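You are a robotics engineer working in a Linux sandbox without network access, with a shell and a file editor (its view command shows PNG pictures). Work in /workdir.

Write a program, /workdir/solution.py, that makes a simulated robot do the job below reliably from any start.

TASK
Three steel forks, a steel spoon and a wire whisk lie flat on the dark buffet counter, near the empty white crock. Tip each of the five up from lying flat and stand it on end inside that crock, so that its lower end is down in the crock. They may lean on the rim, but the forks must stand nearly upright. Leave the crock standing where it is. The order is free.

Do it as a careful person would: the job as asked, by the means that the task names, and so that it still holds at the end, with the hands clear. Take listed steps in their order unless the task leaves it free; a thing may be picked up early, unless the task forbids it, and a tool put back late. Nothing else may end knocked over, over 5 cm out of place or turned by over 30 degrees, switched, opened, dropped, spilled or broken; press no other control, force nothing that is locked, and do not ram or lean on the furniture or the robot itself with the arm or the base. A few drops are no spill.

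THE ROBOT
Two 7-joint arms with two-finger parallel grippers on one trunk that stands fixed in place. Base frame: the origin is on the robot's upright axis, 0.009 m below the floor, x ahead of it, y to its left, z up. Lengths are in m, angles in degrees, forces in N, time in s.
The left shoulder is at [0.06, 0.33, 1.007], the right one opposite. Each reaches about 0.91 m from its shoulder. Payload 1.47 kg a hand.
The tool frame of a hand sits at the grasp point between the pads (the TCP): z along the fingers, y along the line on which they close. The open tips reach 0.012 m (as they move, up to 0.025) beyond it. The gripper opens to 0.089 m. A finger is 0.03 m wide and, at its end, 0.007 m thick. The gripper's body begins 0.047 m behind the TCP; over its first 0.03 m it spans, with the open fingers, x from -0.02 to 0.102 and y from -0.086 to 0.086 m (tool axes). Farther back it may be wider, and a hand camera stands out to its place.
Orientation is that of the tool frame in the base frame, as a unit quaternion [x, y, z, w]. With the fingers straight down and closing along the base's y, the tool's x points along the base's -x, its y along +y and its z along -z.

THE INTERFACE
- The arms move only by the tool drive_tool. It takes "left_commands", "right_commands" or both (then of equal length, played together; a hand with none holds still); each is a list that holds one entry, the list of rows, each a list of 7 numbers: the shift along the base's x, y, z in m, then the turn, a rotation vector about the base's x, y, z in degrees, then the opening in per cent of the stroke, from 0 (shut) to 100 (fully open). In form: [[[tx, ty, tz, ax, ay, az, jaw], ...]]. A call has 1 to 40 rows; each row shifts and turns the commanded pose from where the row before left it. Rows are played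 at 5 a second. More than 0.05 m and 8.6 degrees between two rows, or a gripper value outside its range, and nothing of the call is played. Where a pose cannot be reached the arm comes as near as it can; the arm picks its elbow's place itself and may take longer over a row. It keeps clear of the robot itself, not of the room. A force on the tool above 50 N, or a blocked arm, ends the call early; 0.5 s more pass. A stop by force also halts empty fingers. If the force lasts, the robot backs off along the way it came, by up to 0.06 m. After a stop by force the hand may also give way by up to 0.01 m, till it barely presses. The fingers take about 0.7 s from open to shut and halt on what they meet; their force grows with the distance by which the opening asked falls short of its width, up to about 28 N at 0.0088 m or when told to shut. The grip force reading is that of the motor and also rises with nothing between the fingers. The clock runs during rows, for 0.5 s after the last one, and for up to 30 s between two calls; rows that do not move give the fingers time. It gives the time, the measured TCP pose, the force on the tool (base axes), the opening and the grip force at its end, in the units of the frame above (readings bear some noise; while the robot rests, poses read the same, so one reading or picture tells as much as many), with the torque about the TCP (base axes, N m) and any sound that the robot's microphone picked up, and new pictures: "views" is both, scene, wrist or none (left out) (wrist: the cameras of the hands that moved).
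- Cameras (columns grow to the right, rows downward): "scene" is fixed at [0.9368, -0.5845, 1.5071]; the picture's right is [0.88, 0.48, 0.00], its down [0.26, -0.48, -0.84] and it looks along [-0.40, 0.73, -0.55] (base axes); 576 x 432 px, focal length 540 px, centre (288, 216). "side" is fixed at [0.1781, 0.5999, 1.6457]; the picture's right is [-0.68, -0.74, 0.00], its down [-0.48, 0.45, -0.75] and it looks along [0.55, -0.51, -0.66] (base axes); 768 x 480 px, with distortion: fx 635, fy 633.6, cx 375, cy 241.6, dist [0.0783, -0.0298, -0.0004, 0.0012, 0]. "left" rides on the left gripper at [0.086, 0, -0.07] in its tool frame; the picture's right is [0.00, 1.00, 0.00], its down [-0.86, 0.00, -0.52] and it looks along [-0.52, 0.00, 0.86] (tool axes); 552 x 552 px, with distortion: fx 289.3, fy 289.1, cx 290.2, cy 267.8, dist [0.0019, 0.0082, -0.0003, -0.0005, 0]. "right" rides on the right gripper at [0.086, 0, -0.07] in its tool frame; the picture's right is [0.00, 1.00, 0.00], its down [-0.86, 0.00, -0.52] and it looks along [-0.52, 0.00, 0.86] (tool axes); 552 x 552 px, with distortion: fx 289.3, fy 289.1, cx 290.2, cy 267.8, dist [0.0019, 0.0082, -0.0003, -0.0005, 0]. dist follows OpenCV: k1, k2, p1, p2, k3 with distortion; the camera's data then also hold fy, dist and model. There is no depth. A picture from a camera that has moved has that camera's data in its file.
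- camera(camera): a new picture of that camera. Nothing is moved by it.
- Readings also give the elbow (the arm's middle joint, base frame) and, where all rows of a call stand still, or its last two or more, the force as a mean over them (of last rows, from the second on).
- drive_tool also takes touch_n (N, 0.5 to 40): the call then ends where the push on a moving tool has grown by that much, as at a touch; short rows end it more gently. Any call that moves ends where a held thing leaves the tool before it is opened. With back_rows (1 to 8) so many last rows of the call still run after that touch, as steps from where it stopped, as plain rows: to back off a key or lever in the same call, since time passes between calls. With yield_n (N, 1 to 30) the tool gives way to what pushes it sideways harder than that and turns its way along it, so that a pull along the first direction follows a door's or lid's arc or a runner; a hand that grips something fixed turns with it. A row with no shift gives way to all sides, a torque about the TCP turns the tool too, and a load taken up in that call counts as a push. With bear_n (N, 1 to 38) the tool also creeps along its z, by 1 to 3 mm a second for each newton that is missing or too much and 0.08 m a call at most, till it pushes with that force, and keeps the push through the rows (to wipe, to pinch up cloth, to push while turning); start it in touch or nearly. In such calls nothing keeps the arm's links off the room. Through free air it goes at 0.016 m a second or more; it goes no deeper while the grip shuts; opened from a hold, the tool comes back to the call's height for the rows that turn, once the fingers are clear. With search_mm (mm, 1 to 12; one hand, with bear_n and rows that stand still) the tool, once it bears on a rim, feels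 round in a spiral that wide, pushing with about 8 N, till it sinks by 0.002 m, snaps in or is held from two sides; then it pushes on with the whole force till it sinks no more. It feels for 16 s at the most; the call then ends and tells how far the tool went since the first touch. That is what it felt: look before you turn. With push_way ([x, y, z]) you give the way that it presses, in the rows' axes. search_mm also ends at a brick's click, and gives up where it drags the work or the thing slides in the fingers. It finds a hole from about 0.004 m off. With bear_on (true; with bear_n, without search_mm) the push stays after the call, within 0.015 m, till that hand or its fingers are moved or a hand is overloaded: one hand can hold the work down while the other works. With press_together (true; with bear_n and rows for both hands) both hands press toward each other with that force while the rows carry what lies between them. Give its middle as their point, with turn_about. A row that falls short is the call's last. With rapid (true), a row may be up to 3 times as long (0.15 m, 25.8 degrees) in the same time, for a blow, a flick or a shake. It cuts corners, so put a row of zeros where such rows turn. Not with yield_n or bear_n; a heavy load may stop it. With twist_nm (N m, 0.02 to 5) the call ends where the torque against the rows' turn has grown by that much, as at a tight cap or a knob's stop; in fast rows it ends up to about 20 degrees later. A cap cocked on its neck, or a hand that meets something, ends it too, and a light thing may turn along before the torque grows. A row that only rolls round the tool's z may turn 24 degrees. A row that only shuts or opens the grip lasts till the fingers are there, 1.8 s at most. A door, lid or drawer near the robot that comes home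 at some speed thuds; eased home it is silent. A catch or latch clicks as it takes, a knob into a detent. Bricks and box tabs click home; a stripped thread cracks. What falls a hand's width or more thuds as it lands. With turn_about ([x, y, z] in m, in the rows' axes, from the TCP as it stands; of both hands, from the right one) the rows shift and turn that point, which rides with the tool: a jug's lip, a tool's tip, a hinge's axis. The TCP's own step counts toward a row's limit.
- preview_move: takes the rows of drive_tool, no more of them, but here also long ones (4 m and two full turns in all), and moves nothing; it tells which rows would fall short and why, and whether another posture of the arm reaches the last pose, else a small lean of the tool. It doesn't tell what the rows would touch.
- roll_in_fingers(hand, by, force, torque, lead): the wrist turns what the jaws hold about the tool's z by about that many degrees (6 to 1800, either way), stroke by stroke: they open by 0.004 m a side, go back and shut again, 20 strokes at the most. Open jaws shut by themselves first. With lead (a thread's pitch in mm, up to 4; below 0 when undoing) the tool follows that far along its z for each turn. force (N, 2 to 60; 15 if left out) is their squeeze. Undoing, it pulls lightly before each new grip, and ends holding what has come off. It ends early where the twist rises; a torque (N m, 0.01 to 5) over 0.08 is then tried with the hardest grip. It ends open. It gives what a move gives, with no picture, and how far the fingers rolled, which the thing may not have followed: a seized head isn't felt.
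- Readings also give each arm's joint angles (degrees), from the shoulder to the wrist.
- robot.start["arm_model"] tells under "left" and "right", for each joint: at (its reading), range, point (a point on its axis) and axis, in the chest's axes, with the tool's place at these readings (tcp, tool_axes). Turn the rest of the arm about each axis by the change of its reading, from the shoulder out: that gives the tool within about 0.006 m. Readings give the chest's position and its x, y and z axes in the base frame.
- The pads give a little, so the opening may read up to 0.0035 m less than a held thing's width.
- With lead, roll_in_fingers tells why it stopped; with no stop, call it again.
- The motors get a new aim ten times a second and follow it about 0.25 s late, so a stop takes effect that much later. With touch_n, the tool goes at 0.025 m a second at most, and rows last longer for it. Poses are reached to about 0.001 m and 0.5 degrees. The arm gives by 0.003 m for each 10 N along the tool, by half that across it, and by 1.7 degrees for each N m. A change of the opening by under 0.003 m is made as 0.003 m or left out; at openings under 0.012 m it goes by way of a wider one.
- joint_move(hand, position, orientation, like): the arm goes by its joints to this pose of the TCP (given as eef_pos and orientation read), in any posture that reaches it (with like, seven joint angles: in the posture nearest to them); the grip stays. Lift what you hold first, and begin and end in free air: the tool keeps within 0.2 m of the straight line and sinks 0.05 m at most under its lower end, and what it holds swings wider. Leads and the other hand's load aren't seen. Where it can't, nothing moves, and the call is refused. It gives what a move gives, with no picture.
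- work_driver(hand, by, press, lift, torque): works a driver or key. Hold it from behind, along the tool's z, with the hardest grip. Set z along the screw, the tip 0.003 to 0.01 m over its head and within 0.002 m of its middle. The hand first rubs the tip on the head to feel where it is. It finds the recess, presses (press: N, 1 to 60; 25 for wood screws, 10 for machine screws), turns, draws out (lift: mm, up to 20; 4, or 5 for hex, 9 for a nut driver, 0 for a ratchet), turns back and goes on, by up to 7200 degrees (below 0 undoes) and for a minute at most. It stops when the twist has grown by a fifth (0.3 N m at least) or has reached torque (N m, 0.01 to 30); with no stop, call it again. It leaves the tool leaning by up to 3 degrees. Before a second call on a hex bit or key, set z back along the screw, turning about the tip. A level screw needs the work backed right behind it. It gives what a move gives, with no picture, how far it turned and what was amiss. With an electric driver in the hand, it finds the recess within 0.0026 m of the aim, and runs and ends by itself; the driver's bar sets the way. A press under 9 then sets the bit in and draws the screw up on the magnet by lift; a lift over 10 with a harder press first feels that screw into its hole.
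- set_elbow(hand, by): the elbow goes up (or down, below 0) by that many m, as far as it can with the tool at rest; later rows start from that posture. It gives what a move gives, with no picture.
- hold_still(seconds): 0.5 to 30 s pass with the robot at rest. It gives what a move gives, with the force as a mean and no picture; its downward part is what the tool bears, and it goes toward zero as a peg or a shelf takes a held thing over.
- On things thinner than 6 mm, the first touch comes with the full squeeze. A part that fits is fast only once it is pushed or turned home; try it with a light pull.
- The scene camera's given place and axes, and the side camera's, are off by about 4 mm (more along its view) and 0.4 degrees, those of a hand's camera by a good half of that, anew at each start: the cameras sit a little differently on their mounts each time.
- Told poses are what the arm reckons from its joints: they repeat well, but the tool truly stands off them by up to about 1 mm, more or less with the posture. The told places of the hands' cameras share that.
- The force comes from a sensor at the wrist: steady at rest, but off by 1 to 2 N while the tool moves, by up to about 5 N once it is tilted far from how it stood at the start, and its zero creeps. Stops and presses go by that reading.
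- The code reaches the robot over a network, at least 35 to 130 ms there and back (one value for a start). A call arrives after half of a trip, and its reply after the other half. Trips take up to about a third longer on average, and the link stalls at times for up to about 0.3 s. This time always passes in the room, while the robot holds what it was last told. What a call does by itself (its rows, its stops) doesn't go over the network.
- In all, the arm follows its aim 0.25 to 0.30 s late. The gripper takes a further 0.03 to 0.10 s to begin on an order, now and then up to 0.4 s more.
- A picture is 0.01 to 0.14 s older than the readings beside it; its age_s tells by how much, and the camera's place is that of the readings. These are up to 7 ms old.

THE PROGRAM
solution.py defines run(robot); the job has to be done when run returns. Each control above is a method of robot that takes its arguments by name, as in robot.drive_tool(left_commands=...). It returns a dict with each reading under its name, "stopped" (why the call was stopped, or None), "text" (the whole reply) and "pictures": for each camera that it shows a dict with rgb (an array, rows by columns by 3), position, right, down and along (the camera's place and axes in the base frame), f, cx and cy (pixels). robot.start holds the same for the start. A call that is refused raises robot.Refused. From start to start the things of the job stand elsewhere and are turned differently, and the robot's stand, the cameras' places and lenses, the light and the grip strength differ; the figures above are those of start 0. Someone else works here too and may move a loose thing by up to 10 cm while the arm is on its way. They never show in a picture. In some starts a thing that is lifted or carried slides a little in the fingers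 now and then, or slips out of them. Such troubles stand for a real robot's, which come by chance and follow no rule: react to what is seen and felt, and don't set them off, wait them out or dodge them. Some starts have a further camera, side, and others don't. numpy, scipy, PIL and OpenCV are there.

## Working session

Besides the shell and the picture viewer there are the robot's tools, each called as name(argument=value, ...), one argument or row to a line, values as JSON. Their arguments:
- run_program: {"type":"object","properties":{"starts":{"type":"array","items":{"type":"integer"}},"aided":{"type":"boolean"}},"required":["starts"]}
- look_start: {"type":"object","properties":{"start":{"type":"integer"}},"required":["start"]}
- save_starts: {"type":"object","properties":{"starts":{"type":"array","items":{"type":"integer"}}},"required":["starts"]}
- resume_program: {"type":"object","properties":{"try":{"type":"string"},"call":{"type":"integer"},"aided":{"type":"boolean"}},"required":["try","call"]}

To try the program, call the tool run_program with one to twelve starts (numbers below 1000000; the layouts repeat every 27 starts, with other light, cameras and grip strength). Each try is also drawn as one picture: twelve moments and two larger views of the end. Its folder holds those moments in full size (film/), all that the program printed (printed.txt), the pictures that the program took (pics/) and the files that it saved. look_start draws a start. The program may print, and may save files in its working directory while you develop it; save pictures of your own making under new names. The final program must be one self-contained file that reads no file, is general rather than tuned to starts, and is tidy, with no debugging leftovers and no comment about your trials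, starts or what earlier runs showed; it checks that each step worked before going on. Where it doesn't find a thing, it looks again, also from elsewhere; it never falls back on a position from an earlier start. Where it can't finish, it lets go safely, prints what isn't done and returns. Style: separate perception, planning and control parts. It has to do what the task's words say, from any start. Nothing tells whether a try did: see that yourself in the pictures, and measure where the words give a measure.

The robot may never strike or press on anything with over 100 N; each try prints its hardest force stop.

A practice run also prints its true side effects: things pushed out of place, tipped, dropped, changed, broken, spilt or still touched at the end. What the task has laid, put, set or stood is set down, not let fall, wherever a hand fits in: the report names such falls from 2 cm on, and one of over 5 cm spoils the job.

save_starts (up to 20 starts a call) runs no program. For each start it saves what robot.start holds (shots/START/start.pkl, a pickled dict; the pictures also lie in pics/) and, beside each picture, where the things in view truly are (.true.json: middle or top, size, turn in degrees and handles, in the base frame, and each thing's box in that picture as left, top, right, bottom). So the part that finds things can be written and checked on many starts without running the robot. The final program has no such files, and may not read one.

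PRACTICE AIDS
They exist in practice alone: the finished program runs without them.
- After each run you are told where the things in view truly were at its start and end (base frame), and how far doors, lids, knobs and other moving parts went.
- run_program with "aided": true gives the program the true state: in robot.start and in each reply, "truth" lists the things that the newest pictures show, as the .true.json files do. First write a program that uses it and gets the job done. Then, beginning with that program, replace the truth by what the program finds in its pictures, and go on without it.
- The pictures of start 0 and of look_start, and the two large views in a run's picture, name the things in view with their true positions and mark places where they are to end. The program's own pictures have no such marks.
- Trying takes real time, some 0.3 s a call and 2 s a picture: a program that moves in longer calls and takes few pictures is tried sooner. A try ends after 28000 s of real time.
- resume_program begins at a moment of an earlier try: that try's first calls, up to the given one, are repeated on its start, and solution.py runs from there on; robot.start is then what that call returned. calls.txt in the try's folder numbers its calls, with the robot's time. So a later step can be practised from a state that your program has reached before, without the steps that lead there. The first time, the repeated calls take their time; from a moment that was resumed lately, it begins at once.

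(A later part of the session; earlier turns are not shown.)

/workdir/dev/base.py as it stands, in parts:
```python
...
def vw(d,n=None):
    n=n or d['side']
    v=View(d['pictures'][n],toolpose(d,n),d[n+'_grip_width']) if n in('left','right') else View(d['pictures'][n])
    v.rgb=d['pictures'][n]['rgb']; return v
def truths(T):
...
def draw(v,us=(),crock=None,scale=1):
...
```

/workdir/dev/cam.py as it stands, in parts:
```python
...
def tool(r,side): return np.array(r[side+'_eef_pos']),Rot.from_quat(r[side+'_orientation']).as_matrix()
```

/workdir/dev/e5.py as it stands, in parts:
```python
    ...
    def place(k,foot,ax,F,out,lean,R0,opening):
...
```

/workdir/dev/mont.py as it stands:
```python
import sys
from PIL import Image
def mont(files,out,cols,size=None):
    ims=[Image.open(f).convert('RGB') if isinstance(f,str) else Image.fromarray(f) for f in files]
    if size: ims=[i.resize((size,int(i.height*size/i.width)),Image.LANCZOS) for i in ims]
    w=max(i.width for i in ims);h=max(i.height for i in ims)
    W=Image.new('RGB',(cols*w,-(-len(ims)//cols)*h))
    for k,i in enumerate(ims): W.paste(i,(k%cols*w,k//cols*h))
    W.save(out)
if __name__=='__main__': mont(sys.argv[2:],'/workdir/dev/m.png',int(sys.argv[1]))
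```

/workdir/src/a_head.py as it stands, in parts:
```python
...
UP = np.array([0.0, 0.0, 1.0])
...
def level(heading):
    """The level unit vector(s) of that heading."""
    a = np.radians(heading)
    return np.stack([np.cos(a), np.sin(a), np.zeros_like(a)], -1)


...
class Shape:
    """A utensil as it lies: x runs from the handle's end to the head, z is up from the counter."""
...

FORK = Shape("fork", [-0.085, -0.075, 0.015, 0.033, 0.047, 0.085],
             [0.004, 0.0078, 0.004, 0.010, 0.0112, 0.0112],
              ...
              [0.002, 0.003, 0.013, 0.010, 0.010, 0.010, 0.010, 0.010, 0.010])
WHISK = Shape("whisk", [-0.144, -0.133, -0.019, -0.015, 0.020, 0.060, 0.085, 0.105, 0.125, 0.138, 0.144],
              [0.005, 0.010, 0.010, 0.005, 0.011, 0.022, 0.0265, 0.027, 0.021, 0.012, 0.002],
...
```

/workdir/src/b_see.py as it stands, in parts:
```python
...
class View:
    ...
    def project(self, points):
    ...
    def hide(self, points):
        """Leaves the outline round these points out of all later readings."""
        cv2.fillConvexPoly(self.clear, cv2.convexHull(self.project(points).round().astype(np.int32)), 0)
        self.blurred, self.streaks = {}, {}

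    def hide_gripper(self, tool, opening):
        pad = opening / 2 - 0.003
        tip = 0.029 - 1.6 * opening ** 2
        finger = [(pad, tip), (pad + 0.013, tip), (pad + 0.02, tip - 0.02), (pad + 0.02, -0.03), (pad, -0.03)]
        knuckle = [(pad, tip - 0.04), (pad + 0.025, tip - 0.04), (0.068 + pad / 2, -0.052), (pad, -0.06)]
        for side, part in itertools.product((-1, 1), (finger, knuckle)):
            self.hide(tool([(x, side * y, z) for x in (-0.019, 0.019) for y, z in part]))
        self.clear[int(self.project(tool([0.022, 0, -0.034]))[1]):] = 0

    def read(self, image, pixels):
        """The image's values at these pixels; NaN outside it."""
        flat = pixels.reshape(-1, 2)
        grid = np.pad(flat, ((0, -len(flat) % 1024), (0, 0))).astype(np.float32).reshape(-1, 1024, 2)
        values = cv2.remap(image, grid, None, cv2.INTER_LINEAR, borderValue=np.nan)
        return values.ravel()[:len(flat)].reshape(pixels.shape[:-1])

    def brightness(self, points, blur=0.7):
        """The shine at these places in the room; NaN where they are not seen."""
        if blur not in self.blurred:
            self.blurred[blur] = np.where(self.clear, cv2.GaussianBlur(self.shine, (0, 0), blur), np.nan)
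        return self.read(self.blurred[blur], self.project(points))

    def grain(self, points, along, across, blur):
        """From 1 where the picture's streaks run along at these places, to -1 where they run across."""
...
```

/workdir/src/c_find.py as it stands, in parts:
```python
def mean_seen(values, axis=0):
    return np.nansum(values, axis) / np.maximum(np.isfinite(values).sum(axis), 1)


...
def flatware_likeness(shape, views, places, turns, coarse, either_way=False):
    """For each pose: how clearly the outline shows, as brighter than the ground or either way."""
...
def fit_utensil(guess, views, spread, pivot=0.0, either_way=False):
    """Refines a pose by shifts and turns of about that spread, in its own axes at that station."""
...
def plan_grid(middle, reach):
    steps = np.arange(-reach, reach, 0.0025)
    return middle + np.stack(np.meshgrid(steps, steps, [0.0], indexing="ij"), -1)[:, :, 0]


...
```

View /workdir/dev/m.png

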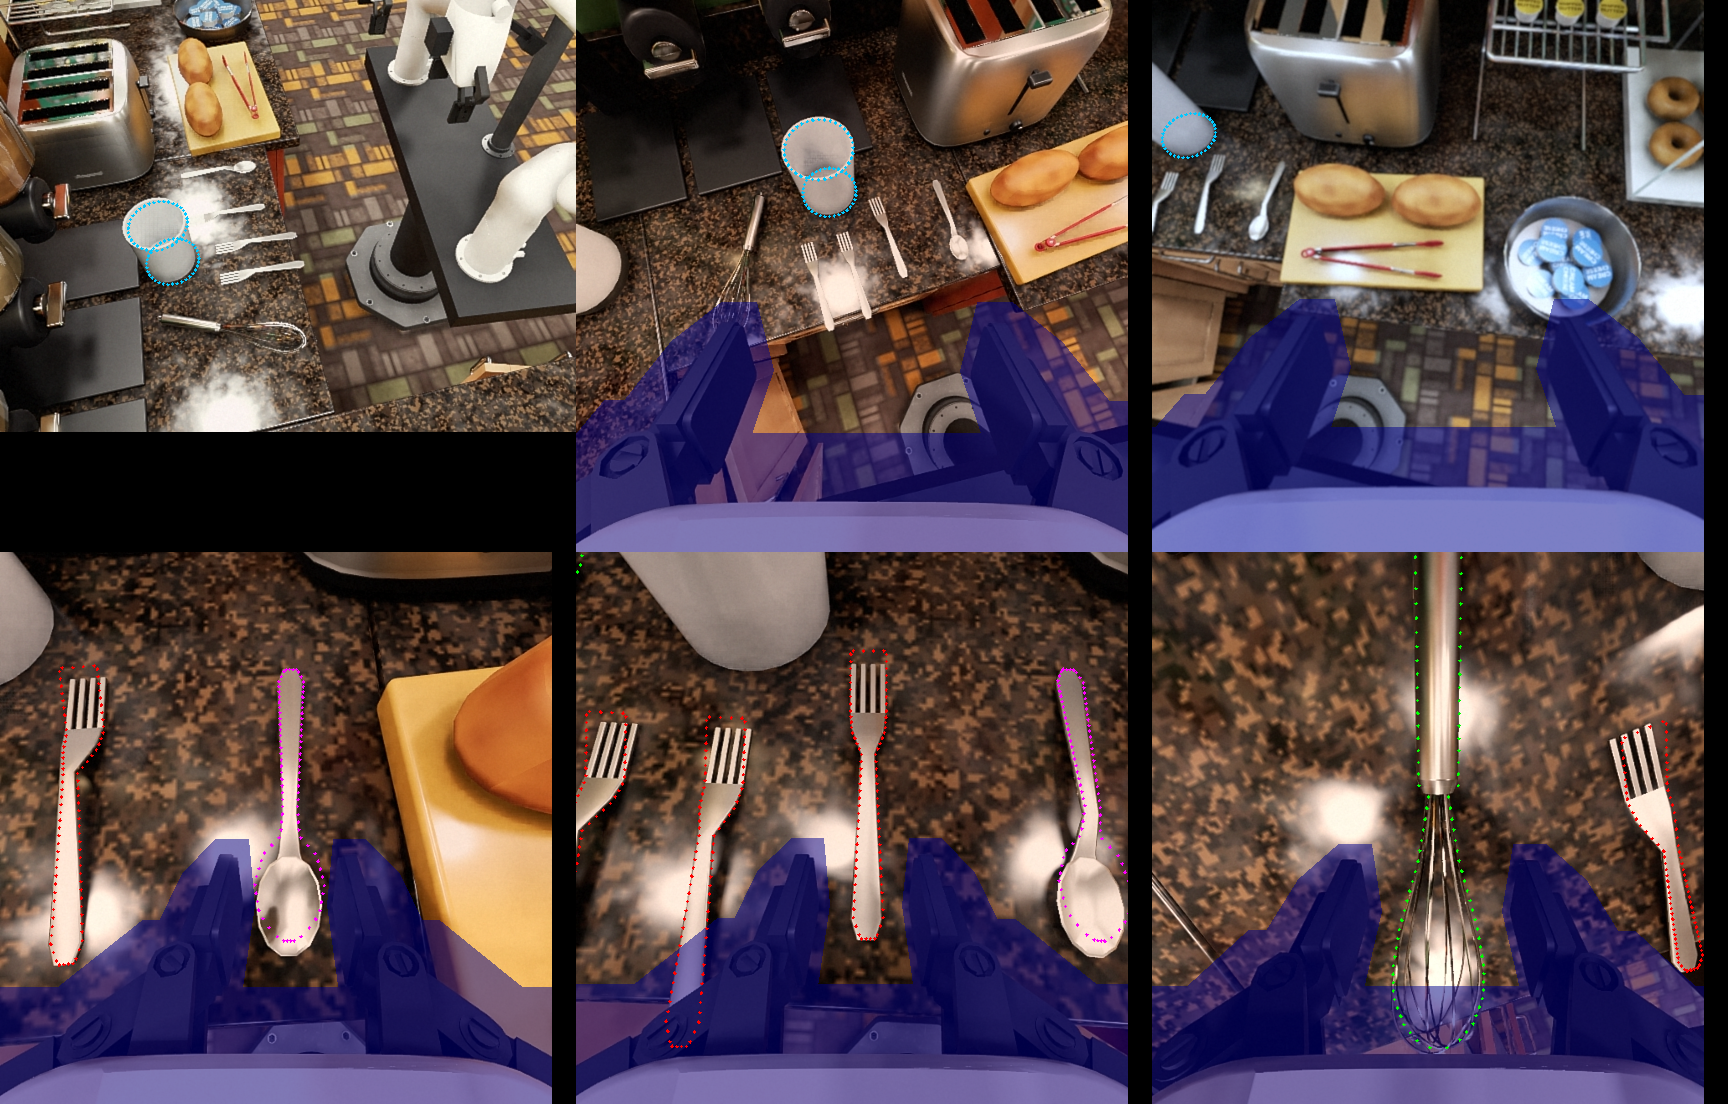

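```bash
cd /workdir && python3 - <<'E'
s=open('/workdir/src/b_see.py').read()
a=s.index("    def hide_gripper"); b=s.index("    def read")
s=s[:a]+'''    def hide_gripper(self, tool, opening):
        pad, tip = opening / 2, 0.026 - 1.6 * opening ** 2
        finger = [(pad, tip), (pad + 0.009, tip), (pad + 0.014, tip - 0.02), (pad + 0.014, -0.03), (pad, -0.03)]
        knuckle = [(pad, tip - 0.045), (pad + 0.017, tip - 0.045), (0.055 + pad / 2, -0.056), (pad, -0.06)]
        for side, part in itertools.product((-1, 1), (finger, knuckle)):
            self.hide(tool([(x, side * y, z) for x in (-0.016, 0.016) for y, z in part]))
        self.clear[int(self.project(tool([0.022, 0, -0.044]))[1]):] = 0

'''+s[b:]
open('/workdir/src/b_see.py','w').write(s)
E
cat > dev/prof.py <<'E'
exec(open('dev/base.py').read())
from scipy.optimize import minimize
D=[]
for f in sorted(glob.glob('runs/010_*/log.pkl')):
    L=pickle.load(open(f,'rb')); ks=[k for k in L if k[:2] in('sv','lo')]
    V=[vw(L[k]) for k in ks]; C,U=truths(L['sv1']['truth'])
    moved=[t for k in ks for t in truths(L[k]['truth'])[1] if min(np.linalg.norm((t.pose.place-u.pose.place)[:2]) for u in U)>0.004]
    if moved: continue
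    D.append((V,[u for u in U if u.shape is not WHISK],[(v.origin.copy(),v.axes.copy()) for v in V],np.zeros(6)))
print(len(D))
FORK.heights=[0.002, 0.003, 0.011, 0.005, 0.002, 0.005]
SPOON.x=[-0.0825, -0.0725, 0.02, 0.037, 0.045, 0.058, 0.071, 0.079, 0.0825]; SPOON.heights=[0.002,0.003,0.013,0.007,0.007,0.007,0.007,0.007,0.007]
def sc(u,V,coarse): return flatware_likeness(u.shape,V,u.pose.place[None],u.pose.turn[None],coarse)[0]
def setcam(V,O,p):
    for v,(o,a) in zip(V,O): v.origin=o+p[:3]@a*0.002; v.axes=Rot.from_rotvec(p[3:]*0.2,degrees=True).as_matrix()@a
for it in range(3):
    for V,U,O,p in D:
        def f(p): setcam(V,O,p); return -np.mean([sc(u,V,it==0) for u in U])+0.0005*p@p
        r=minimize(f,p,method='Powell',options=dict(maxfev=250,xtol=0.05)); p[:]=r.x; f(p); print(np.round(p,1),round(r.fun,3))
        for u in U: u.pose=fit_utensil(u,V,np.array([0.0005,0.0005,0,0,0,0.5])).pose
    for S in(FORK,SPOON):
        n=len(S.x); x0=np.concatenate([S.x[1:-1],S.half_widths,S.heights])*1000
        def f(p):
            p=p/1000; S.x=[S.x[0],*p[:n-2],S.x[-1]]; S.half_widths=list(p[n-2:2*n-2]); S.heights=list(p[2*n-2:])
            return -np.mean([sc(u,V[3:],False) for V,U,_,_ in D for u in U[:2]+U[3:] if u.shape is S])
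        for sw in range(2):
          for i in range(len(x0)):
            c=[(f(x0+d*np.eye(len(x0))[i]),d) for d in (0,-1.5,-0.5,0.5,1.5)]; x0[i]+=min(c)[1]
        print(S.name,round(f(x0),3),*(np.round(a,4).tolist() for a in(S.x,S.half_widths,S.heights)))
V,U,_,_=D[0]
mont([draw(v,U,scale=1.6) for v in V[3:7]],'dev/m.png',2)
E
time python3 dev/prof.py
```

```text
8
[ 0.8  0.7 -2.1 -0.8  0.  -0.1] -0.807
[-0.3  0.9 -0.6  0.8 -0.2  1.4] -0.811
[-0.8  0.3 -1.5 -0.3 -0.  -0.2] -0.809
[ 0.  -0.7  0.3  0.2  0.1  0.2] -0.792
[ 0.1 -0.5 -0.4  0.1 -0.5  0.8] -0.781
[-0.9  1.5  1.6  0.3 -0.1  0.2] -0.814
[ 0.3  0.3  0.3 -0.2  0.   0.6] -0.823
[ 0.2  0.5  0.7  0.3  0.4 -1.1] -0.794
fork -0.831 [-0.085, -0.075, 0.016, 0.035, 0.05, 0.085] [0.0045, 0.0078, 0.004, 0.01, 0.0117, 0.0112] [0.003, 0.002, 0.013, 0.006, 0.0025, 0.0035]
spoon -0.796 [-0.0825, -0.0725, 0.018, 0.039, 0.047, 0.06, 0.074, 0.079, 0.0825] [0.0045, 0.008, 0.004, 0.006, 0.0125, 0.0175, 0.017, 0.008, 0.004] [0.0035, 0.003, 0.013, 0.006, 0.0075, 0.007, 0.0075, 0.009, 0.01]
[ 0.8  1.1 -2.2 -1.4 -0.2  0.1] -0.721
[-0.1  1.  -0.6  0.8  0.3  1.4] -0.721
[-0.8  0.4 -1.5 -0.4 -0.  -0.1] -0.747
[ 0.  -0.7  0.3  0.2  0.2 -0.1] -0.77
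[ 0.1 -0.8 -0.4  1.2 -0.5  0.6] -0.774
[-0.9  1.5  1.6  0.4 -0.1  0.3] -0.69
[ 0.2  0.3  0.2  0.2 -0.3  0.4] -0.787
[ 0.1  0.6  0.8  0.2  0.3 -1.1] -0.714
fork -0.839 [-0.085, -0.076, 0.0155, 0.036, 0.052, 0.085] [0.0045, 0.0078, 0.004, 0.01, 0.0117, 0.0112] [0.003, 0.002, 0.013, 0.0055, 0.0025, 0.0035]
spoon -0.827 [-0.0825, -0.0725, 0.018, 0.04, 0.047, 0.06, 0.0745, 0.08, 0.0825] [0.0045, 0.008, 0.004, 0.006, 0.0125, 0.0175, 0.0165, 0.011, 0.007] [0.0035, 0.003, 0.013, 0.0055, 0.0075, 0.007, 0.007, 0.012, 0.013]
[ 0.7  1.1 -2.2 -1.4 -0.2  0.1] -0.728
[-0.1  1.  -0.6  0.8  0.3  1.4] -0.733
[-0.8  0.5 -1.5 -0.4 -0.  -0.1] -0.764
[ 0.  -0.7  0.3  0.2  0.2 -0.1] -0.776
[ 0.1 -0.8 -0.5  1.3 -0.5  0.5] -0.778
[-0.9  1.5  1.6  0.4 -0.2  0.1] -0.7
[ 0.2  0.3  0.2  0.1 -0.3  0.2] -0.791
[ 0.1  0.6  0.8  0.2  0.2 -1.1] -0.722
fork -0.841 [-0.085, -0.076, 0.0155, 0.036, 0.052, 0.085] [0.0045, 0.0078, 0.004, 0.01, 0.0117, 0.0112] [0.003, 0.002, 0.013, 0.0055, 0.0025, 0.0035]
spoon -0.845 [-0.0825, -0.0725, 0.018, 0.04, 0.047, 0.0605, 0.074, 0.083, 0.0825] [0.0045, 0.008, 0.004, 0.006, 0.0125, 0.0175, 0.0165, 0.011, 0.008] [0.0035, 0.003, 0.013, 0.0055, 0.0075, 0.007, 0.007, 0.009, 0.0135]
real	0m47.498s
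user	0m47.118s
sys	0m0.429s
```

View /workdir/dev/m.png

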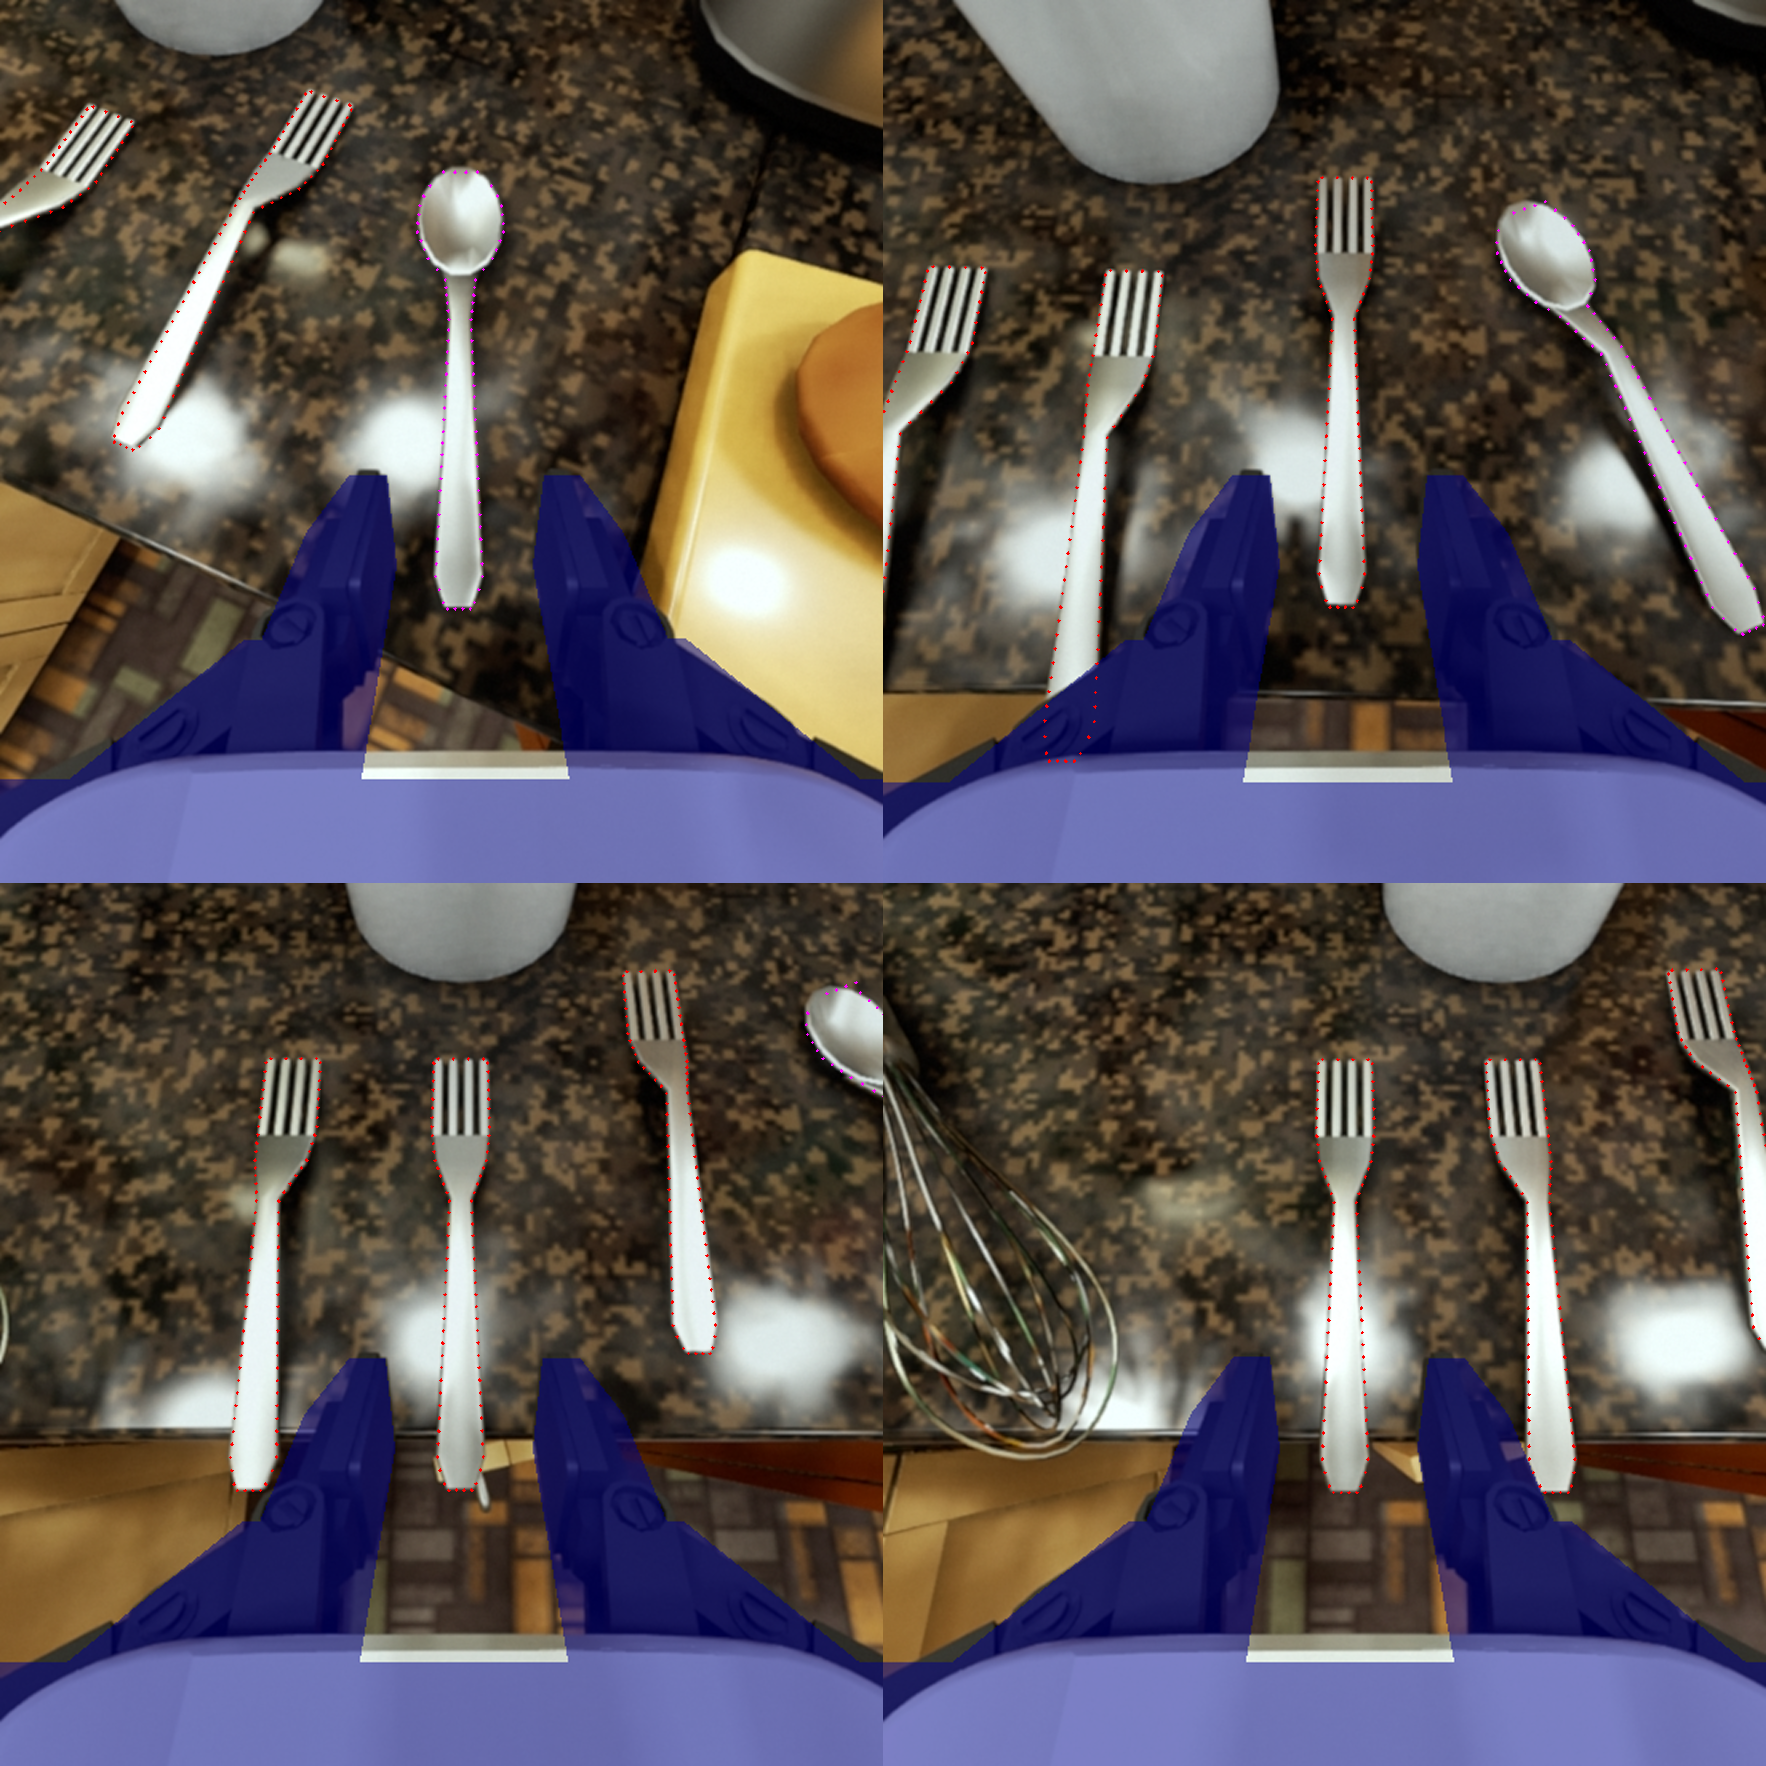

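```bash
cd /workdir && python3 - <<'E'
s=open('/workdir/src/a_head.py').read()
a=s.index('FORK = Shape'); b=s.index('WHISK = Shape')
s=s[:a]+'''FORK = Shape("fork", [-0.085, -0.076, 0.0155, 0.036, 0.052, 0.085],
             [0.0045, 0.0078, 0.004, 0.010, 0.0117, 0.0112],
             [0.002, 0.002, 0.0125, 0.0055, 0.0025, 0.003])
SPOON = Shape("spoon", [-0.083, -0.073, 0.018, 0.040, 0.047, 0.061, 0.073, 0.081, 0.083],
              [0.0045, 0.008, 0.004, 0.006, 0.0125, 0.0175, 0.0165, 0.0105, 0.007],
              [0.002, 0.003, 0.013, 0.0055, 0.007, 0.007, 0.007, 0.008, 0.008])
'''+s[b:]
open('/workdir/src/a_head.py','w').write(s)
s=open('/workdir/src/b_see.py').read()
s=s.replace("[0.022, 0, -0.044]","[0.022, 0, -0.039]")
open('/workdir/src/b_see.py','w').write(s)
E
cat > dev/v4.py <<'E'
exec(open('dev/base.py').read())
ims=[]
for s in (55,56,59,72):
    L=pickle.load(open(f'runs/010_start{s}/log.pkl','rb')); C,U=truths(L['sv1']['truth'])
    V=[vw(L[f'sv{i}']) for i in range(3)]
    grid=plan_grid(C,0.45)[40:260]
    sq,sl=(mean_seen(np.array([v.grain(grid + 0.02 * UP, level(a), level(a + 90), 2.0) for v in V])) for a in (0.0, 45.0))
    hsv=np.dstack([np.degrees(np.arctan2(sl,sq))%360/2,255+0*sq,np.hypot(sq,sl).clip(0,1)*255]).astype(np.uint8)
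    dim=np.nan_to_num(np.fmin.reduce([v.brightness(grid + 0.02 * UP) for v in V]))
    ims+=[cv2.cvtColor(hsv,cv2.COLOR_HSV2RGB)[::-1,::-1],np.dstack([(dim.clip(0,1)**0.6*255).astype(np.uint8)]*3)[::-1,::-1]]
mont(ims,'dev/m.png',2,720)
E
python3 dev/v4.py
```

```text
(no output)
```

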